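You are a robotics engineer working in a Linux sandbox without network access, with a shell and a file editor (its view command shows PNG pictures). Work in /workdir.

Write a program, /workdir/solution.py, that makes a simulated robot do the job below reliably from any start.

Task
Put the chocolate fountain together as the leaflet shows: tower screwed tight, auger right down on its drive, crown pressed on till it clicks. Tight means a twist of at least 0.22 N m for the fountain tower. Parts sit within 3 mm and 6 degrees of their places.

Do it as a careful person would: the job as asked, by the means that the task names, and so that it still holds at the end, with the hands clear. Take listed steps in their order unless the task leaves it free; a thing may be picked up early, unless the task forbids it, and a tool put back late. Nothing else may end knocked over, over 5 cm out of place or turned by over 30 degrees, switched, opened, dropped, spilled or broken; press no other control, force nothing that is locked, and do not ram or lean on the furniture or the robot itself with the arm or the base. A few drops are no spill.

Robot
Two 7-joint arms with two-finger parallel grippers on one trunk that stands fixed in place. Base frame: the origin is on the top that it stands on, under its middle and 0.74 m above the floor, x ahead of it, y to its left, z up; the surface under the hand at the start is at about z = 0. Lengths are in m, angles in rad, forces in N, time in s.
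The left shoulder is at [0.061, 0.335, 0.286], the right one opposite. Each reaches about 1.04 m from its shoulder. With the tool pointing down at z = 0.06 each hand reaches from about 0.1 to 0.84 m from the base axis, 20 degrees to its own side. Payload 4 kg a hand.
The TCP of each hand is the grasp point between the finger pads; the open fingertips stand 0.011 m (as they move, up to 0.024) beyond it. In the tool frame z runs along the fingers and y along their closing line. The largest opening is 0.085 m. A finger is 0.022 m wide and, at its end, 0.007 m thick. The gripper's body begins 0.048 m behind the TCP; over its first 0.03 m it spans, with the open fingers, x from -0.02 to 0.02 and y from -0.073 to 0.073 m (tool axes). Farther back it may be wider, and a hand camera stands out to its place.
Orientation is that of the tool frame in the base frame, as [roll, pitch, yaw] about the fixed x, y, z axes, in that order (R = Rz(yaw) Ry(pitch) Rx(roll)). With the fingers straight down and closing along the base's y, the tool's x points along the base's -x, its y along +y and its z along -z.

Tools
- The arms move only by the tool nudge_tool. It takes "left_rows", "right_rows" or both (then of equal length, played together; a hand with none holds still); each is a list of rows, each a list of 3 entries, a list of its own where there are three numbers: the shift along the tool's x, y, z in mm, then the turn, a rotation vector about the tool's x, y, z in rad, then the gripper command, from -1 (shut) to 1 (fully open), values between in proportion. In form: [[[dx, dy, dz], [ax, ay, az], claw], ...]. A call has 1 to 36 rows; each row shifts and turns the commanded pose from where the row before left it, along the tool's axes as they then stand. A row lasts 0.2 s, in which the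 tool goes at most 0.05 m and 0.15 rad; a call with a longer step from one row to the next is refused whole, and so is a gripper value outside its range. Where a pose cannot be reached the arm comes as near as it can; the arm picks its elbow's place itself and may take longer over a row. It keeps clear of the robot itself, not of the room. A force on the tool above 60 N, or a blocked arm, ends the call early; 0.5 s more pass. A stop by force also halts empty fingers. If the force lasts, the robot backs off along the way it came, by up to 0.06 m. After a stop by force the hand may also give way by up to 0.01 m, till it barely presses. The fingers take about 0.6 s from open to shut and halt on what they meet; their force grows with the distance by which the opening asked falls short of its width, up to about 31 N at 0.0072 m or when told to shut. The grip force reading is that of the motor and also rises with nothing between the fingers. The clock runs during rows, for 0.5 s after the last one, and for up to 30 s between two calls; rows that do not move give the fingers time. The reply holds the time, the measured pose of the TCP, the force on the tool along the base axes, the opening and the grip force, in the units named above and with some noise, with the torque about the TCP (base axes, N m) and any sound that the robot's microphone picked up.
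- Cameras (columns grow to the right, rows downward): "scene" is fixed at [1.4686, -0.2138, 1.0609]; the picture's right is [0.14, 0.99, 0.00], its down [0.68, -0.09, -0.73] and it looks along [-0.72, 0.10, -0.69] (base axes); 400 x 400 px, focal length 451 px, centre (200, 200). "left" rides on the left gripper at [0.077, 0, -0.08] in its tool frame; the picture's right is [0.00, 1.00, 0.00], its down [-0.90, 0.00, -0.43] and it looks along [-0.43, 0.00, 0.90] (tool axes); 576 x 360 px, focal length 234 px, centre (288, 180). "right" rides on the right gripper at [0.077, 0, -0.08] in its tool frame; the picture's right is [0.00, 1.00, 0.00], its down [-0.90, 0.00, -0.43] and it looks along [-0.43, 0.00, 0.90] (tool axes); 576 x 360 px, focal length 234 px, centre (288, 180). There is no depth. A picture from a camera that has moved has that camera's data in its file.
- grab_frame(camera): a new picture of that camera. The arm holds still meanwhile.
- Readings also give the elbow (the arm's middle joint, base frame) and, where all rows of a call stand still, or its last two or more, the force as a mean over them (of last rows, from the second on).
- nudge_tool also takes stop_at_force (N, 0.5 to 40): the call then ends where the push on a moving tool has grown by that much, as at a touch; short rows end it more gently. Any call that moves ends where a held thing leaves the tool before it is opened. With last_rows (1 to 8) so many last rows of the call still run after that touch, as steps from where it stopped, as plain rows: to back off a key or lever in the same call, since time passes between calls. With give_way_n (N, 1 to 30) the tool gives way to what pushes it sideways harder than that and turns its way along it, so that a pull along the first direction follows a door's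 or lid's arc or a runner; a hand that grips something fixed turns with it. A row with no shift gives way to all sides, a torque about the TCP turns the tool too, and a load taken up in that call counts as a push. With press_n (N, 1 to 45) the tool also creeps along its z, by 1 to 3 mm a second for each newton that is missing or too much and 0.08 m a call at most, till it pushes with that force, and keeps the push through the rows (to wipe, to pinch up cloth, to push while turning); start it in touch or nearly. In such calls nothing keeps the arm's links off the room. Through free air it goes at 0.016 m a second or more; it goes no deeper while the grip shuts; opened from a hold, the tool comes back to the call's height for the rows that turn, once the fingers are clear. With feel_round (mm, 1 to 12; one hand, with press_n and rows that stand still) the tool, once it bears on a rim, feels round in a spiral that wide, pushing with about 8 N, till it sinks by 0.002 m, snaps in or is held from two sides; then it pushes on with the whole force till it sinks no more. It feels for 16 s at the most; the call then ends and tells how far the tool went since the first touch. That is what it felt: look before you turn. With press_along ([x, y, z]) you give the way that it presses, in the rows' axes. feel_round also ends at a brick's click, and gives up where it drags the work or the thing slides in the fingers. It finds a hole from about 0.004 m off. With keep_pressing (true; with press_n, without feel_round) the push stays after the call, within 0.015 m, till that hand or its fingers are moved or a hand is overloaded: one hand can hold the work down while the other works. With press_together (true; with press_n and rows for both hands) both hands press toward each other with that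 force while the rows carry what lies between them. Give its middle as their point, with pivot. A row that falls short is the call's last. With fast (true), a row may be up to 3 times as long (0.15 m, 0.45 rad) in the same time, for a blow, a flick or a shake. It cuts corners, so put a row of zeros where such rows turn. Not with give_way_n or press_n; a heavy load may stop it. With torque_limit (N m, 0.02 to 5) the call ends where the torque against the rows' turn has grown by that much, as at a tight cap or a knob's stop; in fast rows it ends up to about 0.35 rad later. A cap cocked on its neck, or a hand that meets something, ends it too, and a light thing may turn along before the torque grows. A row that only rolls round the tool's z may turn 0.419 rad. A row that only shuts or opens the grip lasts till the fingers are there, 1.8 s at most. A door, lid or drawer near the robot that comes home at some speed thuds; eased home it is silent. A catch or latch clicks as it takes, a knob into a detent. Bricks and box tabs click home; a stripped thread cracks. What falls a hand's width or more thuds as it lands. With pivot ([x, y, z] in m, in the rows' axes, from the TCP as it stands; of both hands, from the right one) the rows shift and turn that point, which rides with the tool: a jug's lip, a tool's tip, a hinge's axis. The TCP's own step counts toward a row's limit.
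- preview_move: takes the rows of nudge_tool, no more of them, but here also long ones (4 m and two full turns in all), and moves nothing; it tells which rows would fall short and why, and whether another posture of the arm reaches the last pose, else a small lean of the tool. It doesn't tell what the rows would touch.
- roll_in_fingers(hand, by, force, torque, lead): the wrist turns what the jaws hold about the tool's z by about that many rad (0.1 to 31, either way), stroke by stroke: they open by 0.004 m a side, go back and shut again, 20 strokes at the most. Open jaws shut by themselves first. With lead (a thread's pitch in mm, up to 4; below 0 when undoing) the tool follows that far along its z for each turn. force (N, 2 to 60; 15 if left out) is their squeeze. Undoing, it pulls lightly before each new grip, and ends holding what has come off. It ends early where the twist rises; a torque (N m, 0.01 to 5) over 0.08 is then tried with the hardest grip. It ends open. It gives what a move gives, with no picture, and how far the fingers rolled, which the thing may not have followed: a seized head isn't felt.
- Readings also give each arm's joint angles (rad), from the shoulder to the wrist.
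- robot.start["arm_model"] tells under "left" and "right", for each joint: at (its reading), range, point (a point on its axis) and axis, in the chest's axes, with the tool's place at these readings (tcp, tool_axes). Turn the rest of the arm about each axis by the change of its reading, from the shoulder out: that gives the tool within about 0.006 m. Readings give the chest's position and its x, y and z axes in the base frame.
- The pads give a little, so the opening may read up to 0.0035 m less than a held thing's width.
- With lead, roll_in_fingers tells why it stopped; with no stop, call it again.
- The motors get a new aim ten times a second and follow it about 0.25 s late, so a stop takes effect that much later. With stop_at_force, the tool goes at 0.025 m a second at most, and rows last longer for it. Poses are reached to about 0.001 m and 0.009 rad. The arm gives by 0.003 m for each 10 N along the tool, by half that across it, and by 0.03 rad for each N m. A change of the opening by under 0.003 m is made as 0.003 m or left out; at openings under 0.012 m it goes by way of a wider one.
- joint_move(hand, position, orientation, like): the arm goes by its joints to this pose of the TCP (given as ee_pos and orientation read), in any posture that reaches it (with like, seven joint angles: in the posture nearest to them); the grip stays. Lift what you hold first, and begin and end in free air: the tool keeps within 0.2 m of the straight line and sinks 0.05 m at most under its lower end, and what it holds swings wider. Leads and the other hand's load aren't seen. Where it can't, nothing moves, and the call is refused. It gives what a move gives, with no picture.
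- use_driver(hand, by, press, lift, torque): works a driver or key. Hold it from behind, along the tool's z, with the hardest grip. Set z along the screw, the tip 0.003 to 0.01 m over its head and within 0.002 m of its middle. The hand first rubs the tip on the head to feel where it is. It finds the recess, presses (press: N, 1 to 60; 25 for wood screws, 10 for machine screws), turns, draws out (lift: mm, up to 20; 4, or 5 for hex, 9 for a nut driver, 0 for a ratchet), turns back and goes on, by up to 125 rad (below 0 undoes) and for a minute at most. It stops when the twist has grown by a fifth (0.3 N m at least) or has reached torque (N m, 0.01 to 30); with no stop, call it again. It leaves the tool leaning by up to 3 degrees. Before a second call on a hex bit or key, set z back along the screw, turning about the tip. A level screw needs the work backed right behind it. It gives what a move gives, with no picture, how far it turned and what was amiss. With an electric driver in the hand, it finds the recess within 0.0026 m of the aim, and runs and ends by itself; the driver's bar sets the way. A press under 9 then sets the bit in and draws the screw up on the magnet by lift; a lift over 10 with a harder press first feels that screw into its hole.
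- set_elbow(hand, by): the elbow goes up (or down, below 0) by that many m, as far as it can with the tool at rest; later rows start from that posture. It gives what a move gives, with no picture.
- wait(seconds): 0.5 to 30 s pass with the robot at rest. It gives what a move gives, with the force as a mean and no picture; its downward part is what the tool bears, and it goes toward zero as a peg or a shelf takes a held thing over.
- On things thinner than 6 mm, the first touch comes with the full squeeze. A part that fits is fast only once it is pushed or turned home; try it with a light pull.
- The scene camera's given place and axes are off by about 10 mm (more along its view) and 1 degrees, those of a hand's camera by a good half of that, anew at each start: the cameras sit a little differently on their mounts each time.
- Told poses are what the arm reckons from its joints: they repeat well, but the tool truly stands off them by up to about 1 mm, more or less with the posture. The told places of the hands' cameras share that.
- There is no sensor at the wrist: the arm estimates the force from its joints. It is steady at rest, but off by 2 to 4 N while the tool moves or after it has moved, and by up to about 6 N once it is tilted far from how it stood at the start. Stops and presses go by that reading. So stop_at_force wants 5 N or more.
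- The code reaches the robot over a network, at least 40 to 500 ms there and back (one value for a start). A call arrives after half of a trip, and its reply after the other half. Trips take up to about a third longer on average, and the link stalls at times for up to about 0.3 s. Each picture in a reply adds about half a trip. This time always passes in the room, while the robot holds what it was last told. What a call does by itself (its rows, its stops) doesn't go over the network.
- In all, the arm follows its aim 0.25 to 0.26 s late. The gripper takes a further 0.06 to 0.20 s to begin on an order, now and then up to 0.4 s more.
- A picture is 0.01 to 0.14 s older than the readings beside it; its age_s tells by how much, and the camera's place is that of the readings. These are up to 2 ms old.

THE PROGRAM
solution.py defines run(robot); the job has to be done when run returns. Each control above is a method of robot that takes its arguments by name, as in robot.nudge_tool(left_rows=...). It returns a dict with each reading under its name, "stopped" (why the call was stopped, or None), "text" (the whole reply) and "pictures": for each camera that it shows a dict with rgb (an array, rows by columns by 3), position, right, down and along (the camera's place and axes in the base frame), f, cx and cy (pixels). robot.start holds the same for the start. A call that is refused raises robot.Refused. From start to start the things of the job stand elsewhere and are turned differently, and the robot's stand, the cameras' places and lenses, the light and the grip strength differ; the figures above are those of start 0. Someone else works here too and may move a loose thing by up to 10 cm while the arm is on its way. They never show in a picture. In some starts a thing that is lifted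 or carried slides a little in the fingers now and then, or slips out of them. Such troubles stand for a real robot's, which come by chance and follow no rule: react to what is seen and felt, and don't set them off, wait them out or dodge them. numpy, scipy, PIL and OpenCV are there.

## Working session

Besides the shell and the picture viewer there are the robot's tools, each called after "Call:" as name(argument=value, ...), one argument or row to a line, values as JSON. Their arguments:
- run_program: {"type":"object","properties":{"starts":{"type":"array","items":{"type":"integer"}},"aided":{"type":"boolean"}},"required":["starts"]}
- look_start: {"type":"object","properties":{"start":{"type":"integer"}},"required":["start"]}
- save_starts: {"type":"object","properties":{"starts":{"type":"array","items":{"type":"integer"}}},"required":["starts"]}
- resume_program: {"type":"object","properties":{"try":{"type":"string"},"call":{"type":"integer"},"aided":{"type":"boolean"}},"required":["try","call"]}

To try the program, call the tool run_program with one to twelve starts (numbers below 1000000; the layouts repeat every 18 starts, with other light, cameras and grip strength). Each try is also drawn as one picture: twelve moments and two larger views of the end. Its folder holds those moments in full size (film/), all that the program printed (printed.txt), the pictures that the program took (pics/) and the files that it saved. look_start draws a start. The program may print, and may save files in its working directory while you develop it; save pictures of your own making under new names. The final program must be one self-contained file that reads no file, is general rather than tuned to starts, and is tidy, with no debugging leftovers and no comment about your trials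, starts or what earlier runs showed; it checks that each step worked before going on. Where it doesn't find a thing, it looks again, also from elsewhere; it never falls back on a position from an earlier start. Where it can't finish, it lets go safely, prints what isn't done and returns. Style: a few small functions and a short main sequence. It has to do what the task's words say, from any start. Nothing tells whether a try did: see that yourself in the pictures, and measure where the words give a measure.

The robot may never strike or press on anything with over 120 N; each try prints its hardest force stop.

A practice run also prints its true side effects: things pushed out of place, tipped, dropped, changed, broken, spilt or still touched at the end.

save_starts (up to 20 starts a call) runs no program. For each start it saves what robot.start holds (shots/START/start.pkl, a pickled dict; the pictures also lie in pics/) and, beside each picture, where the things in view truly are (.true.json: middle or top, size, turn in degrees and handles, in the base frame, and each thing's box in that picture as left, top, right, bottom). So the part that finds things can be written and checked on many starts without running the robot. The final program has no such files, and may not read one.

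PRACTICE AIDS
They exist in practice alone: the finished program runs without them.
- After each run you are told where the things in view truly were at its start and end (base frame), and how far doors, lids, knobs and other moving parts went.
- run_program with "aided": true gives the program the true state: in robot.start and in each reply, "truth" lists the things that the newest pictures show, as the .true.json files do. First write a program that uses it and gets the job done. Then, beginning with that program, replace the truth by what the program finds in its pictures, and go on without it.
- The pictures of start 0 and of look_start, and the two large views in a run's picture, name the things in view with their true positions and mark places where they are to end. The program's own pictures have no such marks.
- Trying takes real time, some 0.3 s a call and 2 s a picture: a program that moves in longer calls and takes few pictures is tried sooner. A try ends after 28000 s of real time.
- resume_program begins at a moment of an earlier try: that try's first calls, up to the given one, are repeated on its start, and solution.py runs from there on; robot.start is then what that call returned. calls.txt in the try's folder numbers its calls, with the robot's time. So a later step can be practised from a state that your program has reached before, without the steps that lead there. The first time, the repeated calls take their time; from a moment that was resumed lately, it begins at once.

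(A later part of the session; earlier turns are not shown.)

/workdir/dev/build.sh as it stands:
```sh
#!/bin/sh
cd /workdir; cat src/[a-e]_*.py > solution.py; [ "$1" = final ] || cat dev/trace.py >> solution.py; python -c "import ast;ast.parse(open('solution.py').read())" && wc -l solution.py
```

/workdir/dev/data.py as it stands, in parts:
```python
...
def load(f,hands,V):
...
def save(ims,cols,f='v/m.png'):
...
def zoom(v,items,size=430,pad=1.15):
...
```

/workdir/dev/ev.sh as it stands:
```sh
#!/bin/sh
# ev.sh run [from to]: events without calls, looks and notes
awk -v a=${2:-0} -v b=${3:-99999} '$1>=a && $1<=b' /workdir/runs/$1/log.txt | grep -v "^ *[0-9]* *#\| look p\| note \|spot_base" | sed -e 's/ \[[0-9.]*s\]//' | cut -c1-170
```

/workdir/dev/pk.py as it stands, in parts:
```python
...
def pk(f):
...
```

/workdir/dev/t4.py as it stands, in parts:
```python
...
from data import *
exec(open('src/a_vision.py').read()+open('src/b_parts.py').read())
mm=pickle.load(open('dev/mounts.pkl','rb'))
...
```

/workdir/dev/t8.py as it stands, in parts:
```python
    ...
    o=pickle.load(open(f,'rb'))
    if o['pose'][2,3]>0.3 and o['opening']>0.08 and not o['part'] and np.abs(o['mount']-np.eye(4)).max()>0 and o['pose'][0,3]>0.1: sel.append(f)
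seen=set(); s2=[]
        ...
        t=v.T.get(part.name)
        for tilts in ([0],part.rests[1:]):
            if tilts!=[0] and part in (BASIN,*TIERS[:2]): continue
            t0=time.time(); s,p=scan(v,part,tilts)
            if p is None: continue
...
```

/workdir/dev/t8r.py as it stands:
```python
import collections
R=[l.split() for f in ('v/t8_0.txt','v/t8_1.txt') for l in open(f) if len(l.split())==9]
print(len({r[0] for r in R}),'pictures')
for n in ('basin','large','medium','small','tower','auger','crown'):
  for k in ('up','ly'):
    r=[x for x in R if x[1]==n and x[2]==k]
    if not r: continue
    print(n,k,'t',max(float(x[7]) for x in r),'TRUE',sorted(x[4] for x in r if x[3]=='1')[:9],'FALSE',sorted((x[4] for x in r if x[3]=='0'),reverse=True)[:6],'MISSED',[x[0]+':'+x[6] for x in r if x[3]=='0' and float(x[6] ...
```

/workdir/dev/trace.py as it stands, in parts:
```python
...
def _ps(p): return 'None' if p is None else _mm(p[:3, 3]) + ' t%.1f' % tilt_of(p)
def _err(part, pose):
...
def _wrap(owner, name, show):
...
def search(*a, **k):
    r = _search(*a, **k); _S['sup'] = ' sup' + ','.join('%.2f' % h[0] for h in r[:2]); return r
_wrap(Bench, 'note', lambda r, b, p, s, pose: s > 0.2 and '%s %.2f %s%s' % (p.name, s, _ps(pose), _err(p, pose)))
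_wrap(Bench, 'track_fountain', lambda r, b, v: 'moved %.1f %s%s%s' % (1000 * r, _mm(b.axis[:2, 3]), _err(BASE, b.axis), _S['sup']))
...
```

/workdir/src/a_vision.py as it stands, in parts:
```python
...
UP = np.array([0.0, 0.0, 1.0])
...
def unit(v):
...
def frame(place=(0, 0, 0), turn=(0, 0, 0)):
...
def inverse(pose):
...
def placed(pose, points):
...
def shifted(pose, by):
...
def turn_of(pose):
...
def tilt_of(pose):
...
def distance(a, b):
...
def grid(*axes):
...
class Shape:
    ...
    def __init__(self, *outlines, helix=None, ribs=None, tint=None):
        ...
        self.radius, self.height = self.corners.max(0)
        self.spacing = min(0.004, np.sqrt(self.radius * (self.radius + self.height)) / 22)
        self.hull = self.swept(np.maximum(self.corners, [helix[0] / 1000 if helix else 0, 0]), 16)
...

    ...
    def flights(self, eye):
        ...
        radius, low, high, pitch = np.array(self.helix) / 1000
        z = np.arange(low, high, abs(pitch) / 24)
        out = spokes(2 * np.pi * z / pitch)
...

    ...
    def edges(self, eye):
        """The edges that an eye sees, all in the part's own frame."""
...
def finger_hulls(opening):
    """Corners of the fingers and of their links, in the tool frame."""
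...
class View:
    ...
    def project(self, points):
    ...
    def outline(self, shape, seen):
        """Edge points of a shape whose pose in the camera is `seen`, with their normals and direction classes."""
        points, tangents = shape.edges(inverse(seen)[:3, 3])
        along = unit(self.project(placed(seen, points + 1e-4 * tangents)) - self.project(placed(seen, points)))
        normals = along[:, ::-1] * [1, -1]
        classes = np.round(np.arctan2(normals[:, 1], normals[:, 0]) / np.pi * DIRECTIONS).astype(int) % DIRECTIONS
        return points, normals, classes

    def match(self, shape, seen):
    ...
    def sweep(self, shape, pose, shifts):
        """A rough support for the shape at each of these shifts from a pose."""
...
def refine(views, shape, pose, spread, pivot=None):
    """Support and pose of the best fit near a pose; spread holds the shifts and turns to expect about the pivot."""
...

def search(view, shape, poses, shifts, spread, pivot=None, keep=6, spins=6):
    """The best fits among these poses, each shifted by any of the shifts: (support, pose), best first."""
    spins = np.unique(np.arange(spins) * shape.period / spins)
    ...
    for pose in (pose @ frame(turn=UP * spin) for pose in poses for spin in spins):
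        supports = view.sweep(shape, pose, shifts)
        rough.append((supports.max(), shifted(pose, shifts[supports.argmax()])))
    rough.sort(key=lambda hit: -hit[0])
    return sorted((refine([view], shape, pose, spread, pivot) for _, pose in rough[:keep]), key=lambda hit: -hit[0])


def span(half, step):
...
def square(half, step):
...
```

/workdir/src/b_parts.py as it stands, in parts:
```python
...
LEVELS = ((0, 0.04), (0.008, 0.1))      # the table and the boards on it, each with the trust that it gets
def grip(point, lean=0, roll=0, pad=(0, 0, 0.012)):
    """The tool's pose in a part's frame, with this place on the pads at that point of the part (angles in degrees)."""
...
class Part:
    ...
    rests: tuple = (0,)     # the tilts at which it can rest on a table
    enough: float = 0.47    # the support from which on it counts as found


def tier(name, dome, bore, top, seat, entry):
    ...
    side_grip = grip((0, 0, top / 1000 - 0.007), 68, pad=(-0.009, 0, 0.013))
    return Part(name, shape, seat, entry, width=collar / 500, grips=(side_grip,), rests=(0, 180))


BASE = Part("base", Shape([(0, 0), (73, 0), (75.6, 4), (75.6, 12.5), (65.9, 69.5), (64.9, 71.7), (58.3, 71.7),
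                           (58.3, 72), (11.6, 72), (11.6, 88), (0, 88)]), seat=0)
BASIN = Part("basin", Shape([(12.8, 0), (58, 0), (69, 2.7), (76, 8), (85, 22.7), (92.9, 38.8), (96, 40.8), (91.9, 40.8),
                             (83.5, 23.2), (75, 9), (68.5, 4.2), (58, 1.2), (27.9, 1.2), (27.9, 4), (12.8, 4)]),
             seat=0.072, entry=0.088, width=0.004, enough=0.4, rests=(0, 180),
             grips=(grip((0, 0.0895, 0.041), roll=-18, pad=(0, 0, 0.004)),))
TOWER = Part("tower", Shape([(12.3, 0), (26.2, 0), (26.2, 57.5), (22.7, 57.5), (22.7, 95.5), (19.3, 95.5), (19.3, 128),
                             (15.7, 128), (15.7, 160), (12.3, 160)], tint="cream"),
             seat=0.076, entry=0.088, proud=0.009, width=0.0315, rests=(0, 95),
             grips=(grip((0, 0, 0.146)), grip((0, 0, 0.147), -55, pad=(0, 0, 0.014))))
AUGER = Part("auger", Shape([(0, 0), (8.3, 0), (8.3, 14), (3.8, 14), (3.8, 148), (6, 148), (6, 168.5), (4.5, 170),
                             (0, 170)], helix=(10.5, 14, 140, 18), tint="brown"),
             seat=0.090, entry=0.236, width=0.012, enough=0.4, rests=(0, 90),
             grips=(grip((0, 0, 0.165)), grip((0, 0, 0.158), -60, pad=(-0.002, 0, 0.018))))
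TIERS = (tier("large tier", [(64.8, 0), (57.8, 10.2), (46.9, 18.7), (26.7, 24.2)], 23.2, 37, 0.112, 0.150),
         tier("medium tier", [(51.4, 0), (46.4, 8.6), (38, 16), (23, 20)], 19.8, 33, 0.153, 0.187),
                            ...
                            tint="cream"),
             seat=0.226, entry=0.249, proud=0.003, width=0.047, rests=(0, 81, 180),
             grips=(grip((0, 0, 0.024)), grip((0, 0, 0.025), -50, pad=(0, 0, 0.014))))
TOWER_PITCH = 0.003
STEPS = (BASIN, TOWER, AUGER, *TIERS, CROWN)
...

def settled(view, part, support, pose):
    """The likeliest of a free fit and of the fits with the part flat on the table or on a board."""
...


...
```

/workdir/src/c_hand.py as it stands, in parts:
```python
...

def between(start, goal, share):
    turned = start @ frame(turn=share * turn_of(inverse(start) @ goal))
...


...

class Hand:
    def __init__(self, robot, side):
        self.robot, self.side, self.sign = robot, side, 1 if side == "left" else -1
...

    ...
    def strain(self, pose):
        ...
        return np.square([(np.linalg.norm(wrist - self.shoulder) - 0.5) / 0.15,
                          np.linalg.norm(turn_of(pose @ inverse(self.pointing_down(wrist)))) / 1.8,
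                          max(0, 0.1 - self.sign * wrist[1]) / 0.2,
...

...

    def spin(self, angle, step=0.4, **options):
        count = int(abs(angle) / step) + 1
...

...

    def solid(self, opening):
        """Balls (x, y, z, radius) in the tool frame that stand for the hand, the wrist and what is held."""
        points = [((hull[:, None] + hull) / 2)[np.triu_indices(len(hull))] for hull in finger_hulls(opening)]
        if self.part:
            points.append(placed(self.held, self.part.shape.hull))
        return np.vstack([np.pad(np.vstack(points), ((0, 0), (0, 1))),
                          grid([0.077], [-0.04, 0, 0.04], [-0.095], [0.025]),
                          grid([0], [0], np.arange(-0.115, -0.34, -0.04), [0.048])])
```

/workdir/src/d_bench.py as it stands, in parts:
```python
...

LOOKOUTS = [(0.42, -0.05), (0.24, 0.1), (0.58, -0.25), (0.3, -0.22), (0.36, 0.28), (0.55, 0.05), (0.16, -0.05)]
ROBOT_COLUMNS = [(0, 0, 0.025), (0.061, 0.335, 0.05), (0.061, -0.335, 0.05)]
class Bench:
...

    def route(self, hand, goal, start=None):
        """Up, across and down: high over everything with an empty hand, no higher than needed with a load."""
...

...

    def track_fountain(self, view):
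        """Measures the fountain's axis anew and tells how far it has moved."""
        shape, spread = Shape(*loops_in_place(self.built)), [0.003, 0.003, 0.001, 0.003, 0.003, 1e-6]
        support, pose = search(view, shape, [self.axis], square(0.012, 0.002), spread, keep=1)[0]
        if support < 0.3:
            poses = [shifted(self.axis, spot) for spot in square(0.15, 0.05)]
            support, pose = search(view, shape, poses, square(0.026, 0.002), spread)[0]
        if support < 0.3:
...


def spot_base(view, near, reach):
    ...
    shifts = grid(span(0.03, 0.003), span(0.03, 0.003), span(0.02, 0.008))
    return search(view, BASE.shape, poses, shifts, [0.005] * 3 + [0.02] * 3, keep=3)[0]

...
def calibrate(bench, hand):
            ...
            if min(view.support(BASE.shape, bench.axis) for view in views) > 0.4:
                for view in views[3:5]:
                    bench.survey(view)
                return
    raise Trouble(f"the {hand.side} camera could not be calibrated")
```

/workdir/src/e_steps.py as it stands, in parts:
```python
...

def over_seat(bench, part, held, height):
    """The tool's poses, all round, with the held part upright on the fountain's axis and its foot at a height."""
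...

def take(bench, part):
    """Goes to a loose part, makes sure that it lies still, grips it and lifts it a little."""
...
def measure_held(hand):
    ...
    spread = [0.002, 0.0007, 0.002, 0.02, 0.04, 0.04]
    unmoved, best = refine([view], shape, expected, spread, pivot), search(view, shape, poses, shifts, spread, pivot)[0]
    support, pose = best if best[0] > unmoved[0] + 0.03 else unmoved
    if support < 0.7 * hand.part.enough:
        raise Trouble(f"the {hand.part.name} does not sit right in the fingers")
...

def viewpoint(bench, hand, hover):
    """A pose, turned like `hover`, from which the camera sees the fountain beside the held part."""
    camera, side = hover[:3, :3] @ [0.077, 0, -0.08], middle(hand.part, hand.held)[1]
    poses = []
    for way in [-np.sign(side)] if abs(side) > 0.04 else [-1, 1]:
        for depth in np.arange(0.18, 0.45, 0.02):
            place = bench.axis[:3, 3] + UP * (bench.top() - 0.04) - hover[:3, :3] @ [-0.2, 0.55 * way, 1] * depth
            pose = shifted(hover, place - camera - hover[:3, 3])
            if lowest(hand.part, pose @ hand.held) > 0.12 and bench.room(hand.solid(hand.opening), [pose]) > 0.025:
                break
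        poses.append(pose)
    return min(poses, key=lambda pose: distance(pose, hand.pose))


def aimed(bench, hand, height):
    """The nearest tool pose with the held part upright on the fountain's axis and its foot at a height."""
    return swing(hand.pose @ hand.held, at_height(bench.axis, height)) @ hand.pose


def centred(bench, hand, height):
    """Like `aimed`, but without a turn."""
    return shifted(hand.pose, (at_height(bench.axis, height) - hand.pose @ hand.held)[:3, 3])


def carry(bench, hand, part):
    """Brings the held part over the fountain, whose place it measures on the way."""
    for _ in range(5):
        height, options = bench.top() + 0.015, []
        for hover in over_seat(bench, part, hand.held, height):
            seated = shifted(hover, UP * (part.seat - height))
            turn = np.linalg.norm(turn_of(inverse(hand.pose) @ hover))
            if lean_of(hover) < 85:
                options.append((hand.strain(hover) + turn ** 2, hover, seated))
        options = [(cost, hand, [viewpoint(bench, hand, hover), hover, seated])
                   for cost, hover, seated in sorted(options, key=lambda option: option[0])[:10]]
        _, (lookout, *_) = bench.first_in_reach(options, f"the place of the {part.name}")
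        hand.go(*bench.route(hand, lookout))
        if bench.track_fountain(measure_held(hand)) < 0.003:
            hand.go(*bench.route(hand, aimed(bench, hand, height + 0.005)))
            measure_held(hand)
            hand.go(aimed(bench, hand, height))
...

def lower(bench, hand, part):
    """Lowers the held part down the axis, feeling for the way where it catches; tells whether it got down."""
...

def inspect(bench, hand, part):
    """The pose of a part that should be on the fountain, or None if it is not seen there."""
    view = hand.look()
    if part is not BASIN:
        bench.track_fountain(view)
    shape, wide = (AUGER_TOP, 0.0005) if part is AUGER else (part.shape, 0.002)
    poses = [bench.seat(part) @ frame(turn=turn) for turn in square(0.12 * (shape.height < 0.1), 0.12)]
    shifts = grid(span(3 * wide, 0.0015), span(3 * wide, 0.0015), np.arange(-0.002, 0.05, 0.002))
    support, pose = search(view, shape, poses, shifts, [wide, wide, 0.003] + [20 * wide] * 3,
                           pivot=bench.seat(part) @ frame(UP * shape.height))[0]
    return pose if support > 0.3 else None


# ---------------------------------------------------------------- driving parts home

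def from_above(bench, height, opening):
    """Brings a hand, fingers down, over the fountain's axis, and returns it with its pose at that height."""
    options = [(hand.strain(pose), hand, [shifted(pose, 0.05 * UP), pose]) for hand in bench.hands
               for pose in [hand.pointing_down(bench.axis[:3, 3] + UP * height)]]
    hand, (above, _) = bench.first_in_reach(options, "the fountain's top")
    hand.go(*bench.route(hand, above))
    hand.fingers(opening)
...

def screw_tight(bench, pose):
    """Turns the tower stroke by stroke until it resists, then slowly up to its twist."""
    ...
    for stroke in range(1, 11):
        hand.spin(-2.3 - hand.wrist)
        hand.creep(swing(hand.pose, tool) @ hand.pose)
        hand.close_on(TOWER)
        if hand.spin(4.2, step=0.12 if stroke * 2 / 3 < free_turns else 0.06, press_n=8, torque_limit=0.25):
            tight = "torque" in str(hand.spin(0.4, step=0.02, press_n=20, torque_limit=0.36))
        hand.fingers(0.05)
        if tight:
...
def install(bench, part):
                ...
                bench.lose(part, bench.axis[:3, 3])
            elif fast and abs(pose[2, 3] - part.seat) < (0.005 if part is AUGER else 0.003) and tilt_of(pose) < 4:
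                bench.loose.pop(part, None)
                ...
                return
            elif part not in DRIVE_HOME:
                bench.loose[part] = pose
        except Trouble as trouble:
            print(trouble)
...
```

View /workdir/v/m.png

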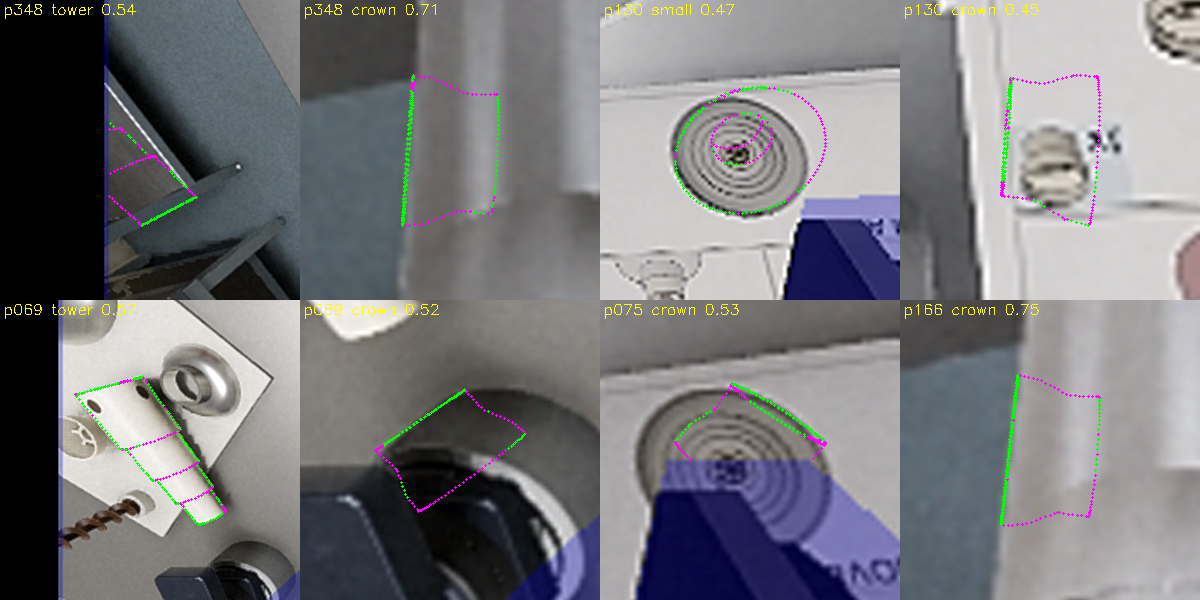

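```bash
cd /workdir && python - <<'E'
def sub(p,a,b,n=1):
    s=open(p).read(); assert s.count(a)==n,(p,a,s.count(a)); open(p,'w').write(s.replace(a,b))
p='src/a_vision.py'
sub(p,'''        points, tangents = shape.edges(inverse(seen)[:3, 3])
''','''        points, tangents = shape.edges(inverse(seen)[:3, 3])
        local = placed(seen, points)
        cells = np.round(local[:, :2] / local[:, 2:] * placed(seen, UP * shape.height / 2)[2] / (0.7 * shape.spacing))
        distinct = np.unique(cells @ [1, 4096], return_index=True)[1]
        points, tangents = points[distinct], tangents[distinct]
''')
sub(p,'''        """Edge points of a shape whose pose in the camera is `seen`, with their normals and direction classes."""''','''        """Distinct edge points of a shape whose pose in the camera is `seen`, with their normals and directions."""''')
sub(p,"def search(view, shape,","def search(views, shape,")
sub(p,"supports = view.sweep(shape, pose, shifts)","supports = sum(view.sweep(shape, pose, shifts) for view in views)")
sub(p,"(refine([view], shape, pose, spread, pivot) for","(refine(views, shape, pose, spread, pivot) for")
sub(p,'''    """The best fits among these poses, each shifted by any of the shifts: (support, pose), best first."""''','''    """Support and pose of the best fit among these poses, each shifted by any of the shifts."""''')
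sub(p,'''    return sorted((refine(views, shape, pose, spread, pivot) for _, pose in rough[:keep]), key=lambda hit: -hit[0])
''','''    return max((refine(views, shape, pose, spread, pivot) for _, pose in rough[:keep]), key=lambda hit: hit[0])
''')
p='src/b_parts.py'
s=open(p).read(); i=s.index('def settled')
s=s[:i]+'''def settled(views, part, support, pose):
    """The likeliest of a free fit and of the fits with the part flat on the table or on a board."""
    tilt = min(part.rests, key=lambda rest: abs(rest - tilt_of(pose)))
    spot, heading, fits = middle(part, pose), np.arctan2(pose[1, 2], pose[0, 2]), [(support, support, pose)]
    for level, trust in LEVELS:
        support, pose = search(views, part.shape, [resting(part, np.r_[spot[:2], level], tilt, heading)],
                               square(0.01, 0.001), [0.002, 0.002, 1e-5, 1e-4, 1e-4, 0.04], frame(spot), keep=3)
        fits.append((support + trust, support, pose))
    return max(fits, key=lambda found: found[0])[1:]


def scan(views, part, tilts):
    """The best fit of a part that rests anywhere on the table in view, at one of these tilts."""
    spots = grid(np.arange(0.03, 0.8, 0.06), span(0.42, 0.06), [0.005])
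    seen = placed(inverse(views[0].camera), spots)
    spots = spots[views[0].cells(views[0].project(seen))[2] & (np.linalg.norm(seen, axis=1) < 0.58)]
    headings = np.arange(0, 2 * np.pi, min(0.3, 0.02 / part.shape.height))
    poses = [resting(part, spot, tilt, heading) for spot in spots for tilt in tilts
             for heading in (headings if tilt % 180 else [0])]
    if not poses:
        return 0, None
    return settled(views, part, *search(views, part.shape, poses, square(0.03, 0.003), [0.003] * 3 + [0.04] * 3,
                                        keep=10, spins=1 if any(tilts) else 3))
'''
open(p,'w').write(s)
sub(p,"grips=(grip((0, 0, 0.146)), grip((0, 0, 0.147), -55, pad=(0, 0, 0.014))))","grips=(grip((0, 0, 0.146)), *(grip((0, 0, 0.146), lean, pad=(0, 0, 0.014)) for lean in (-60, 85, -92))))")
sub(p,"grips=(grip((0, 0, 0.165)), grip((0, 0, 0.158), -60, pad=(-0.002, 0, 0.018))))","grips=(grip((0, 0, 0.165)), *(grip((0, 0, 0.16), lean, pad=(0, 0, 0.018)) for lean in (80, -70, -90))))")
sub(p,"width=0.047, rests=(0, 81, 180),\n             grips=(grip((0, 0, 0.024)), grip((0, 0, 0.025), -50, pad=(0, 0, 0.014))))","width=0.047, enough=0.4, rests=(0, 81, 180),\n             grips=(grip((0, 0, 0.024)), *(grip((0, 0, 0.024), lean, pad=(0, 0, 0.014)) for lean in (-45, 70))))")

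p='src/c_hand.py'
sub(p,"def spin(self, angle, step=0.4, **options):","def spin(self, angle, step=0.2, **options):")
sub(p,'''    def solid(self, opening):
        """Balls (x, y, z, radius) in the tool frame that stand for the hand, the wrist and what is held."""
        points = [((hull[:, None] + hull) / 2)[np.triu_indices(len(hull))] for hull in finger_hulls(opening)]
        if self.part:
            points.append(placed(self.held, self.part.shape.hull))
        return np.vstack([np.pad(np.vstack(points), ((0, 0), (0, 1))),
                          grid([0.077], [-0.04, 0, 0.04], [-0.095], [0.025]),
                          grid([0], [0], np.arange(-0.115, -0.34, -0.04), [0.048])])
''','''    def bulk(self):
        """Balls that stand for the hand as it is, with what it holds."""
        return hand_balls(self.opening, *([placed(self.held, self.part.shape.hull)] if self.part else []))
''')
sub(p,'''class Hand:
''','''def hand_balls(opening, *load):
    """Balls (x, y, z, radius) in the tool frame that stand for the fingers, a load, the camera and the wrist."""
    fingers = [((hull[:, None] + hull) / 2)[np.triu_indices(len(hull))] for hull in finger_hulls(opening)]
    return np.vstack([np.pad(np.vstack([*fingers, *load]), ((0, 0), (0, 1))),
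                      grid([0.077], [-0.04, 0, 0.04], [-0.095], [0.025]),
                      grid([0], [0], np.arange(-0.115, -0.34, -0.04), [0.048])])


class Hand:
''')
sub(p,'''def between(start''','''def angle_between(a, b):
    return np.linalg.norm(turn_of(inverse(a) @ b))


def between(start''')
sub(p,"np.linalg.norm(turn_of(pose @ inverse(self.pointing_down(wrist)))) / 1.8","angle_between(pose, self.pointing_down(wrist)) / 1.8")

p='src/d_bench.py'
sub(p,"LOOKOUTS = [(0.42, -0.05), (0.24, 0.1), (0.58, -0.25), (0.3, -0.22), (0.36, 0.28), (0.55, 0.05), (0.16, -0.05)]","LOOKOUTS = [(0.42, -0.05), (0.22, 0.08), (0.6, -0.25), (0.3, 0.26), (0.28, -0.15), (0.5, 0.1), (0.12, 0.12)]")
s=open(p).read()
i,j=s.index('    def route('),s.index('    def track_fountain(')
s=s[:i]+'''    def route(self, hand, goal):
        """Up, across and down: high over everything with an empty hand, no higher than needed with a load."""
        if distance(hand.pose, goal) < 0.02 and angle_between(hand.pose, goal) < 0.1:
            return [goal]
        lowest_way = max(hand.pose[2, 3], goal[2, 3], 0 if hand.part else TRAVEL_HEIGHT)
        for height in lowest_way + np.arange(0, 0.3, 0.03):
            path = [at_height(hand.pose, height), at_height(goal, height), goal]
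            if self.room(hand.bulk(), [between(*path[:2], share) for share in np.linspace(0, 1, 14)]) > 0.015:
                return path
        return [at_height(hand.pose, lowest_way + 0.1), at_height(goal, lowest_way + 0.1), goal]

    def park(self, hand):
        if distance(hand.pose, hand.home) > 0.02:
            hand.go(*self.route(hand, hand.home))

    def first_in_reach(self, options, what):
        """Of (cost, hand, poses to pass), the cheapest that the arm can do; the other hand makes way."""
        for _, hand, poses in sorted(options, key=lambda option: option[0])[:60]:
            self.park(self.hands[hand is self.hands[0]])
            if hand.reaches(*self.route(hand, poses[0]), *poses[1:]):
                return hand, poses
        raise Trouble(f"no hand reaches {what}")

    def overlook(self, spot, hands=None):
        """Two pictures from high above a spot, a hand's width apart."""
        options = [(hand.strain(pose) + (np.linalg.norm(aside) / 0.06) ** 2, hand, [pose @ frame(step), pose])
                   for hand in hands or self.hands for aside in square(0.12, 0.06)
                   for pose in [hand.pointing_down(aside + [spot[0], spot[1], TRAVEL_HEIGHT])]
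                   for step in [(0.06, 0.06 * hand.sign, 0)]]
        hand, poses = self.first_in_reach(options, "a place to look from")
        hand.go(*self.route(hand, poses[0]))
        hand.fingers(0.085)
        first = hand.look()
        hand.go(poses[1])
        return [hand.look(), first]

    def blank(self, views, part, pose):
        for view in views:
            view.blank(placed(pose, part.shape.hull))

    def note(self, views, part, tilts):
        """Notes a loose part if the pictures show it at one of these tilts, and blanks it out in them."""
        support, pose = scan(views, part, tilts)
        if support > part.enough + 0.03 * any(tilts):
            self.loose[part] = pose
            self.blank(views, part, pose)
            return True
        return False

    def survey(self, views):
        """Notes the upright loose parts that the pictures show, and returns them."""
        for part in self.built:
            self.blank(views, part, self.seat(part))
        return [part for part in (BASIN, *TIERS, TOWER, AUGER, CROWN)
                if part not in self.built and self.note(views, part, [0])]

    def lose(self, part, near):
        self.loose.pop(part, None)
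        self.hints[part] = near[:2]

    def find(self, part):
        """Where a loose part is: looks where it was last, then all over the table, for any way that it can rest."""
        hint = [self.hints.pop(part)] if part in self.hints else []
        for spot in [*hint, *LOOKOUTS[1:], LOOKOUTS[0]]:
            if part in self.loose:
                break
            with suppress(Trouble):
                views = self.overlook(spot)
                if part not in self.survey(views):
                    self.note(views, part, part.rests[1:])
        if part not in self.loose:
            raise Trouble(f"the {part.name} is nowhere to be seen")
        return self.loose[part]

    def find_base(self, hand):
        for spot in ([] if self.axis is None else [self.axis[:2, 3]]) + LOOKOUTS:
            support, pose = spot_base(self.overlook(spot, [hand])[0], [0.4, 0], 0.42)
            if support > BASE.enough:
                self.axis, self.built = frame(pose[:3, 3] * [1, 1, 0]), [BASE]
                return
        raise Trouble("the base is nowhere to be seen")

'''+s[j:]
open(p,'w').write(s)
sub(p,"search(view, shape, [self.axis], square(0.012, 0.002), spread, keep=1)[0]","search([view], shape, [self.axis], square(0.012, 0.002), spread)")
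sub(p,"search(view, shape, poses, square(0.026, 0.002), spread)[0]","search([view], shape, poses, square(0.026, 0.002), spread)")
sub(p,"search(view, BASE.shape, poses, shifts, [0.005] * 3 + [0.02] * 3, keep=3)[0]","search([view], BASE.shape, poses, shifts, [0.005] * 3 + [0.02] * 3, keep=3)")
sub(p,"bench.survey(view)","bench.survey([view])")

p='src/e_steps.py'
s=open(p).read()
i,j=s.index('def over_seat('),s.index('def take(')
s=s[:i]+'''def crowding(room):
    return max(0, 0.03 - room) / 0.008 + 20 * (room < 0.002)


def landings(bench, hand, part, held):
    """The ways round in which a hand can set a part on the fountain: (cost, pose above it, pose at the seat)."""
    balls = hand_balls(part.width + 0.018)
    poses = [bench.seat(part) @ frame(turn=UP * spin) @ inverse(held) for spin in np.arange(24) * np.pi / 12]
    return [(hand.strain(pose) + crowding(bench.room(balls, [pose], ignore=part)),
             shifted(pose, UP * (bench.top() + 0.02 - part.seat)), pose) for pose in poses]


def ranked(ways, start):
    """The landings for a hand that comes from a pose, best first."""
    return sorted([(cost + 0.6 * angle_between(start, hover) ** 2, hover, seated) for cost, hover, seated in ways],
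                  key=lambda way: way[0])


def choose_grip(bench, part, pose):
    """The hand and the tool pose that take a part to its seat with the most room and the least strain."""
    level, balls, options = np.arctan2(pose[2, 1], pose[2, 0]), hand_balls(part.width + 0.02), []
    for hand, grip_pose in product(bench.hands, part.grips):
        ways = landings(bench, hand, part, inverse(grip_pose))
        for spin in level + np.arange(24) * np.pi / 12:
            tool = pose @ frame(turn=UP * spin) @ grip_pose
            floor = (placed(tool, balls[:, :3])[:, 2] - balls[:, 3]).min() - lowest(part, pose)
            room = bench.room(balls, [tool, before(tool), shifted(before(tool), 0.05 * UP)], ignore=part)
            if lean_of(tool) < 78 and floor > -0.003 and room > 0.002:
                outward = unit(tool[:2, 3] - pose[:2, 3]) @ unit(pose[:2, 3] - bench.axis[:2, 3]) * (part is BASIN)
                cost = hand.strain(tool) + crowding(room) + 4 * outward + 8 * (grip_pose is not part.grips[0])
                options += [(cost + later, hand, [before(tool), tool, at_height(tool, hover[2, 3]), hover, seated])
                            for later, hover, seated in ranked(ways, tool)[:4:3]]
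    hand, poses = bench.first_in_reach(options, f"the {part.name}")
    return hand, poses[1]


def close_look(hand, part, pose):
    """The exact pose of a part that is expected at a pose, or None."""
    views, pivot = [hand.look()], pose @ frame(UP * part.shape.height / 2)
    poses = [pivot @ frame(turn=turn) @ inverse(pivot) @ pose for turn in square(0.08, 0.08)]
    shifts = grid(span(0.016, 0.002), span(0.016, 0.002), span(0.006, 0.003))
    support, seen = settled(views, part, *search(views, part.shape, poses, shifts, [0.002] * 3 + [0.04] * 3))
    return seen if support > 0.8 * part.enough else None


'''+s[j:]
i,j=s.index('def viewpoint('),s.index('def lower(')
s=s[:i]+'''def viewpoint(bench, hand, hover):
    """A pose, turned like `hover` if that lets the camera look down, from which it sees the fountain beside its load."""
    turned = hover if hover[2, :3] @ [-0.43, 0, 0.9] < -0.3 else hand.pose
    camera, side = turned[:3, :3] @ [0.077, 0, -0.08], middle(hand.part, hand.held)[1]
    poses = []
    for way in [-np.sign(side)] if abs(side) > 0.04 else [-1, 1]:
        for depth in np.arange(0.18, 0.45, 0.02):
            place = bench.axis[:3, 3] + UP * (bench.top() - 0.04) - turned[:3, :3] @ [-0.25, 0.55 * way, 1] * depth
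            pose = shifted(turned, place - camera - turned[:3, 3])
            if lowest(hand.part, pose @ hand.held) > 0.12 and bench.room(hand.bulk(), [pose]) > 0.025:
                break
        poses.append(pose)
    return min(poses, key=lambda pose: distance(pose, hand.pose))


def aimed(bench, hand, tool, height):
    """The pose nearest to `tool` with the held part upright on the fountain's axis and its foot at a height."""
    return swing(tool @ hand.held, at_height(bench.axis, height)) @ tool


def centred(bench, hand, height):
    """The hand's pose, shifted so that the held part's foot is on the fountain's axis at a height."""
    return shifted(hand.pose, (at_height(bench.axis, height) - hand.pose @ hand.held)[:3, 3])


def carry(bench, hand, part):
    """Brings the held part over the fountain, whose place it measures on the way."""
    for _ in range(5):
        options = [(cost, hand, [viewpoint(bench, hand, hover), hover, seated])
                   for cost, hover, seated in ranked(landings(bench, hand, part, hand.held), hand.pose)[:12]]
        _, (lookout, hover, _) = bench.first_in_reach(options, f"the place of the {part.name}")
        hand.go(*bench.route(hand, lookout))
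        if bench.track_fountain(measure_held(hand)) < 0.003:
            hand.go(*bench.route(hand, aimed(bench, hand, hover, bench.top() + 0.02)))
            measure_held(hand)
            hand.go(aimed(bench, hand, hand.pose, bench.top() + 0.015))
            return
    raise Trouble("the fountain does not stand still")


'''+s[j:]
i,j=s.index('def inspect('),s.index('# ---------------------------------------------------------------- driving')
s=s[:i]+'''def inspect(bench, hand, part):
    """The pose of a part that should be on the fountain, or None if it is not seen there."""
    view = hand.look()
    if part is not BASIN:
        bench.track_fountain(view)
    seat, shape = bench.seat(part), AUGER_TOP if part is AUGER else part.shape
    shifts = grid(span(0.0015, 0.0015), span(0.0015, 0.0015), np.arange(-0.002, 0.05, 0.002))
    support, pose = search([view], shape, [seat], shifts, [0.0003, 0.0003, 0.003, 1e-4, 1e-4, 1e-4])
    if shape.height < 0.1:
        poses = [seat @ frame(turn=turn) for turn in square(0.24, 0.12)]
        shifts = grid(span(0.01, 0.002), span(0.01, 0.002), np.arange(0, 0.05, 0.002))
        askew = search([view], shape, poses, shifts, [0.002] * 3 + [0.04] * 3)
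        support, pose = askew if askew[0] > support + 0.12 else (support, pose)
    return pose if support > 0.3 else None


def sits(part, pose):
    return pose[2, 3] < part.seat + (0.005 if part is AUGER else 0.0025) and tilt_of(pose) < 5


'''+s[j:]
open(p,'w').write(s)
sub(p,"search(view, shape, poses, shifts, spread, pivot)[0]","search([view], shape, poses, shifts, spread, pivot)")
sub(p,'''def screw_tight(''','''def resists(hand):
    """Whether a slow turn is stopped by the twist; a small turn ahead of it takes up the joints' friction."""
    hand.spin(0.03, press_n=20)
    return "torque" in str(hand.spin(0.3, step=0.02, press_n=20, torque_limit=0.35))


def screw_tight(''')
sub(p,'''        if hand.spin(4.2, step=0.12 if stroke * 2 / 3 < free_turns else 0.06, press_n=8, torque_limit=0.25):
            tight = "torque" in str(hand.spin(0.4, step=0.02, press_n=20, torque_limit=0.36))
''','''        if hand.spin(4.2, step=0.12 if stroke * 2 / 3 < free_turns else 0.06, press_n=8, torque_limit=0.35):
            tight = resists(hand) and resists(hand)
''')
sub(p,"hand.spin(-2.3 - hand.wrist)","hand.spin(-2.1 - hand.wrist)")
sub(p,"elif fast and abs(pose[2, 3] - part.seat) < (0.005 if part is AUGER else 0.003) and tilt_of(pose) < 4:","elif fast and sits(part, pose):")
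sub(p,'''            elif part not in DRIVE_HOME:
                bench.loose[part] = pose
''','''            elif part not in DRIVE_HOME or tilt_of(pose) > 12:
                bench.loose[part], pose = pose, None
''')
p='dev/trace.py'
sub(p,"_S['sup'] = ' sup' + ','.join('%.2f' % h[0] for h in r[:2])","_S['sup'] = _S.get('sup', '')[-10:] + ' %.2f' % r[0]")
sub(p,"_wrap(Bench, 'note', lambda r, b, p, s, pose: s > 0.2 and '%s %.2f %s%s' % (p.name, s, _ps(pose), _err(p, pose)))","_wrap(None, 'scan', lambda r, v, p, t: r[0] > 0.3 and '%s %.2f %s%s' % (p.name, r[0], _ps(r[1]), _err(p, r[1])))")
E
sed -i 's/ note /\\| scan /; s/look p\\|\\|/look p\\|/' dev/ev.sh; cat dev/ev.sh | tail -1; dev/build.sh; python -m pyflakes solution.py 2>&1 | head
python - <<'E'
s=open('dev/t8.py').read()
s=s.replace("and np.abs(o['mount']-np.eye(4)).max()>0 and","and").replace("s,p=scan(v,part,tilts)","s,p=scan([v],part,tilts)")
s=s.replace("    v=pk(f)\n","    v=pk(f); v.hand.mount=[m for m in (pickle.load(open(g,'rb')) for g in sorted(glob.glob(f[:-8]+'p*.pkl'))[::-1]) if m['side']==v.hand.side][0]['mount']\n    if np.abs(v.hand.mount-np.eye(4)).max()==0: continue\n")
s=s.replace("if tilts!=[0] and part in (BASIN,*TIERS[:2]): continue","if tilts!=[0] and (part in (BASIN,*TIERS[:2]) or (part is AUGER and hash(f)%4) or (part is TOWER and hash(f)%2 and 'start4' not in f)): continue")
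s=s.replace("for tilts in ([0],part.rests[1:]):","for tilts in ([0],part.rests[1:])+(([0],) if part is CROWN else ()):")
open('dev/t8.py','w').write(s)
E
(OMP_NUM_THREADS=1 timeout 560 python dev/t8.py 0 > v/t8_0.txt 2>&1 &) ; OMP_NUM_THREADS=1 timeout 560 python dev/t8.py 1 > v/t8_1.txt 2>&1; sleep 3; head -1 v/t8_0.txt; python dev/t8r.py
```

```text
awk -v a=${2:-0} -v b=${3:-99999} '$1>=a && $1<=b' /workdir/runs/$1/log.txt | grep -v "^ *[0-9]* *#\| look p\| scan \|spot_base" | sed -e 's/ \[[0-9.]*s\]//' | cut -c1-170
1147 solution.py
python3.13: No module named pyflakes
38
33 pictures
basin up t 1.0 TRUE ['0.50', '0.55', '0.58', '0.60', '0.61', '0.64', '0.64', '0.65', '0.66'] FALSE ['0.27', '0.23', '0.21', '0.21', '0.20', '0.20'] MISSED []
large up t 0.0 TRUE ['0.44', '0.58', '0.62', '0.63', '0.64', '0.66', '0.67', '0.67', '0.68'] FALSE ['0.36', '0.33', '0.31', '0.23', '0.22', '0.22'] MISSED []
medium up t 0.0 TRUE ['0.40', '0.55', '0.56', '0.58', '0.58', '0.58', '0.58', '0.60', '0.61'] FALSE ['0.41', '0.41', '0.35', '0.35', '0.35', '0.34'] MISSED ['start0/p007:1.00', 'start28/p019:1.00', 'start33/p019:1.00', 'start28/p007:1.00']
small up t 0.0 TRUE ['0.46', '0.55', '0.56', '0.58', '0.59', '0.59', '0.60', '0.60', '0.62'] FALSE ['0.30', '0.29'] MISSED []
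small ly t 0.0 TRUE [] FALSE ['0.54', '0.51', '0.50', '0.49', '0.48', '0.48'] MISSED []
tower up t 1.0 TRUE ['0.55', '0.56', '0.57', '0.60', '0.61', '0.65', '0.65', '0.66', '0.66'] FALSE ['0.35', '0.22', '0.21', '0.21', '0.19', '0.18'] MISSED ['start32/p022:1.00']
tower ly t 19.0 TRUE ['0.38', '0.47', '0.55'] FALSE ['0.47', '0.33', '0.31', '0.29', '0.29', '0.29'] MISSED []
auger up t 2.0 TRUE ['0.22', '0.28', '0.30', '0.35', '0.41', '0.44', '0.50', '0.52', '0.53'] FALSE ['0.44', '0.33', '0.32', '0.30', '0.29', '0.28'] MISSED []
auger ly t 18.0 TRUE [] FALSE ['0.30', '0.29', '0.25', '0.22', '0.18', '0.13'] MISSED []
crown up t 2.0 TRUE ['0.46', '0.48', '0.49', '0.50', '0.52', '0.54', '0.54', '0.54', '0.55'] FALSE ['0.46', '0.46', '0.46', '0.44', '0.42', '0.42'] MISSED ['start33/p043:0.90', 'start33/p043:0.90', 'start4/p069:0.90', 'start4/p069:0.90']
crown ly t 10.0 TRUE [] FALSE ['0.75', '0.67', '0.58', '0.55', '0.55', '0.55'] MISSED []
```

```bash
cd /workdir && cat > dev/t9.py <<'E'
exec(open('dev/pk.py').read())
ims=[]
R=[l.split() for l in open('v/t8_0.txt').readlines()+open('v/t8_1.txt').readlines() if len(l.split())==9]
for n,k,c in (('crown','up',6),('crown','ly',5),('auger','up',1),('medium','up',2),('tower','ly',1)):
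  for r in sorted([r for r in R if r[1:4]==[n,k,'0']],key=lambda r:-float(r[4]))[:c]:
        f='runs/015_'+r[0]+'.pkl' if not r[0].startswith('start0') else 'runs/014_'+r[0]+'.pkl'
        v=pk(f); part=[p for p in STEPS if p.name.startswith(r[1])][0]
        v.hand.mount=[m for m in (pickle.load(open(g,'rb')) for g in sorted(glob.glob(f[:-8]+'p*.pkl'))[::-1]) if m['side']==v.hand.side][0]['mount']
        c=np.array(eval(r[8]))/1000
        s,p=search([v],part.shape,[resting(part,np.r_[c[:2],z],t,h) for t in (part.rests[1:] if k=='ly' else [0]) for h in (np.arange(0,6.28,.1) if k=='ly' else [0]) for z in (0,.008)],square(.003,.001),[.003]*3+[.04]*3,spins=3)
        v.name=r[0][5:]+' %s %.2f'%(r[1][:2],s); ims.append(zoom(v,[(part.shape,p)],260,1.8)); print(r)
save(ims,5)
E
python dev/t9.py
```

```text
['start28/p007', 'crown', 'up', '0', '0.46', '0.95', '0.05', '1', '(380.9,-267.0,23.0)']
['start33/p043', 'crown', 'up', '0', '0.46', '1.00', '0.90', '1', '(401.5,-315.8,23.0)']
['start33/p043', 'crown', 'up', '0', '0.46', '1.00', '0.90', '1', '(401.5,-315.8,23.0)']
['start33/p028', 'crown', 'up', '0', '0.44', '1.00', '0.03', '1', '(400.4,-318.1,23.0)']
['start0/p028', 'crown', 'up', '0', '0.42', '1.00', '0.01', '1', '(431.4,-391.4,23.0)']
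['start33/p040', 'crown', 'up', '0', '0.42', '1.00', '0.02', '1', '(399.8,-311.0,23.0)']
['start0/p019', 'crown', 'ly', '0', '0.75', '1.00', '0.04', '7', '(168.6,24.8,26.4)']
['start33/p028', 'crown', 'ly', '0', '0.67', '1.00', '0.03', '7', '(123.1,-72.1,26.6)']
['start5/p166', 'crown', 'ly', '0', '0.58', '1.00', '0.02', '7', '(402.4,81.2,21.6)']
['start0/p028', 'crown', 'ly', '0', '0.55', '1.00', '0.01', '7', '(292.1,-392.8,29.6)']
['start33/p007', 'crown', 'ly', '0', '0.55', '1.00', '0.02', '8', '(190.2,-393.3,29.6)']
['start20/p028', 'auger', 'up', '0', '0.44', '1.00', '0.75', '1', '(68.9,87.2,85.0)']
['start28/p007', 'medium', 'up', '0', '0.41', '1.00', '1.00', '0', '(383.8,-252.0,24.5)']
['start32/p022', 'medium', 'up', '0', '0.41', '1.00', '0.05', '0', '(332.1,-389.5,24.5)']
['start28/p007', 'tower', 'ly', '0', '0.47', '1.00', '0.04', '16', '(178.8,-379.5,32.1)']
```

View /workdir/v/m.png

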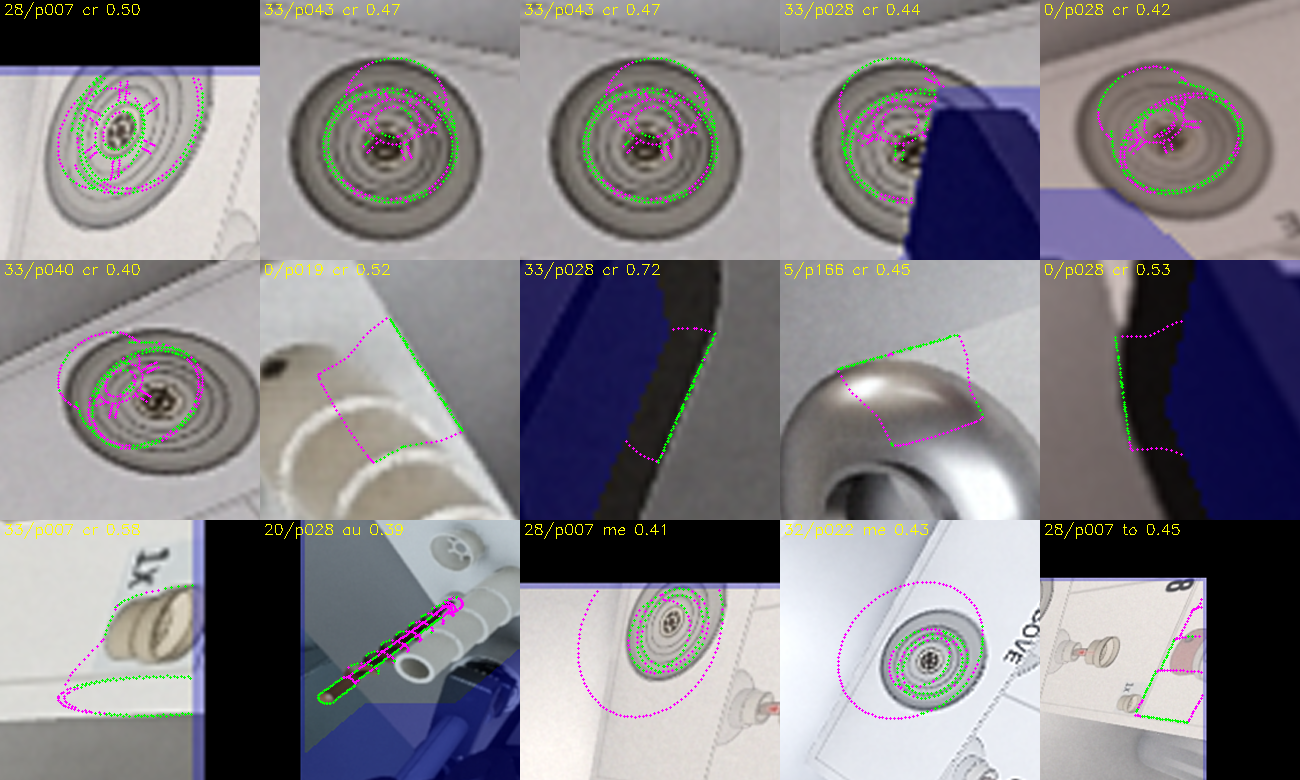

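```bash
cd /workdir && python - <<'E'
def sub(p,a,b,n=1):
    s=open(p).read(); assert s.count(a)==n,(p,a,s.count(a)); open(p,'w').write(s.replace(a,b))
p='src/a_vision.py'
sub(p,"self.spacing = min(0.004, np.sqrt(self.radius * (self.radius + self.height)) / 22)","self.spacing = min(0.003, np.sqrt(self.radius * (self.radius + self.height)) / 30)")
sub(p,"(0.7 * shape.spacing)","(1.4 * shape.spacing)")
sub(p,"abs(pitch) / 24","abs(pitch) / 32")
p='src/b_parts.py'
sub(p,"grips=(side_grip,), rests=(0, 180))","grips=(side_grip,))")
sub(p,"enough=0.4, rests=(0, 180),\n","enough=0.42,\n")
sub(p,"width=0.047, enough=0.4, rests=(0, 81, 180),","width=0.047, rests=(0, 81),")
sub(p,"enough: float = 0.47 ","enough: float = 0.5  ")
sub(p,"width=0.012, enough=0.4,","width=0.012, enough=0.42,")
p='src/d_bench.py'
s=open(p).read()
i,j=s.index('    def blank('),s.index('    def find_base(')
s=s[:i]+'''    def survey(self, views):
        """Notes the upright loose parts that the pictures clearly show, and blanks out all known parts in them."""
        for part in (BASE, BASIN, *TIERS, TOWER, AUGER, CROWN):
            if part not in self.built:
                support, pose = scan(views, part, [0])
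                if support > part.enough:
                    self.loose[part] = pose
            pose = self.seat(part) if part in self.built else self.loose.get(part)
            for view in views if pose is not None else []:
                view.blank(placed(pose, part.shape.hull))

    def lose(self, part, near):
        self.loose.pop(part, None)
        self.hints[part] = near[:2]

    def find(self, part):
        """Where a loose part is: looks where it was last, then all over the table, for any way that it can rest."""
        hint, best = [self.hints.pop(part)] if part in self.hints else [], (0.7 * part.enough, None)
        for spot in [*hint, *LOOKOUTS[1:], LOOKOUTS[0]]:
            if part in self.loose or best[0] > part.enough:
                break
            with suppress(Trouble):
                views = self.overlook(spot)
                self.survey(views)
                if part not in self.loose:
                    best = max([best] + [scan(views, part, [tilt]) for tilt in part.rests], key=lambda hit: hit[0])
        if part not in self.loose and best[1] is None:
            raise Trouble(f"the {part.name} is nowhere to be seen")
        return self.loose.setdefault(part, best[1])

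'''+s[j:]
s=s.replace("scan(views, part, [0])","scan(views, part, 0)").replace("scan(views, part, [tilt])","scan(views, part, tilt)")
open(p,'w').write(s)
sub(p,'''                for view in views[3:5]:
                    bench.survey([view])
''','')
p='src/b_parts.py'
sub(p,"def scan(views, part, tilts):","def scan(views, part, tilt):")
sub(p,"at one of these tilts.","at this tilt.")
sub(p,'''    headings = np.arange(0, 2 * np.pi, min(0.3, 0.02 / part.shape.height))
    poses = [resting(part, spot, tilt, heading) for spot in spots for tilt in tilts
             for heading in (headings if tilt % 180 else [0])]
''','''    headings = np.arange(0, 2 * np.pi, min(0.3, 0.02 / part.shape.height)) if tilt else [0]
    poses = [resting(part, spot, tilt, heading) for spot, heading in product(spots, headings)]
''')
sub(p,"spins=1 if any(tilts) else 3","spins=1 if tilt else 3")
sub('src/e_steps.py',"return seen if support > 0.8 * part.enough else None","return seen if support > 0.72 * part.enough else None")
sub('src/e_steps.py',"if support < 0.7 * hand.part.enough:","if support < 0.65 * hand.part.enough:")
E
dev/build.sh; sed -i 's/scan(\[v\],part,tilts)/scan([v],part,tilts[0])/; s/(BASIN,\*TIERS\[:2\]) or (part is AUGER and hash(f)%4) or (part is TOWER and hash(f)%2/(BASIN,*TIERS) or (part is AUGER) or (part is TOWER and hash(f)%8/' dev/t8.py
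(OMP_NUM_THREADS=1 timeout 260 python dev/t8.py 0 > v/t8_0.txt 2>&1 &) ; OMP_NUM_THREADS=1 timeout 260 python dev/t8.py 1 > v/t8_1.txt 2>&1; sleep 3; head -1 v/t8_0.txt; python dev/t8r.py | cut -c1-170
```

```text
1136 solution.py
38
29 pictures
basin up t 1.0 TRUE ['0.49', '0.53', '0.54', '0.56', '0.58', '0.59', '0.60', '0.64', '0.64'] FALSE ['0.26', '0.24', '0.22', '0.21', '0.20', '0.20'] MISSED []
large up t 0.0 TRUE ['0.49', '0.57', '0.63', '0.64', '0.67', '0.67', '0.67', '0.67', '0.69'] FALSE ['0.34', '0.33', '0.31', '0.21', '0.20', '0.18'] MISSED []
medium up t 0.0 TRUE ['0.41', '0.51', '0.59', '0.60', '0.60', '0.63', '0.64', '0.64', '0.66'] FALSE ['0.44', '0.41', '0.35', '0.35', '0.34', '0.34'] MISSED ['start0/p007:
small up t 0.0 TRUE ['0.46', '0.56', '0.57', '0.58', '0.59', '0.61', '0.61', '0.61', '0.62'] FALSE ['0.29', '0.29'] MISSED []
tower up t 1.0 TRUE ['0.50', '0.55', '0.56', '0.56', '0.59', '0.66', '0.66', '0.66', '0.68'] FALSE ['0.24', '0.20', '0.18', '0.15', '0.15', '0.11'] MISSED ['start32/p022:
tower ly t 16.0 TRUE ['0.44', '0.46'] FALSE ['0.29', '0.27', '0.22', '0.19', '0.19', '0.18'] MISSED []
auger up t 1.0 TRUE ['0.30', '0.34', '0.39', '0.39', '0.42', '0.43', '0.51', '0.54', '0.54'] FALSE ['0.46', '0.34', '0.32', '0.24', '0.18', '0.18'] MISSED []
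crown up t 2.0 TRUE ['0.38', '0.38', '0.48', '0.48', '0.48', '0.48', '0.51', '0.53', '0.54'] FALSE ['0.52', '0.47', '0.44', '0.43', '0.43', '0.42'] MISSED ['start33/p043:
crown ly t 9.0 TRUE ['0.32', '0.33', '0.37'] FALSE ['0.59', '0.59', '0.57', '0.50', '0.48', '0.48'] MISSED []
```

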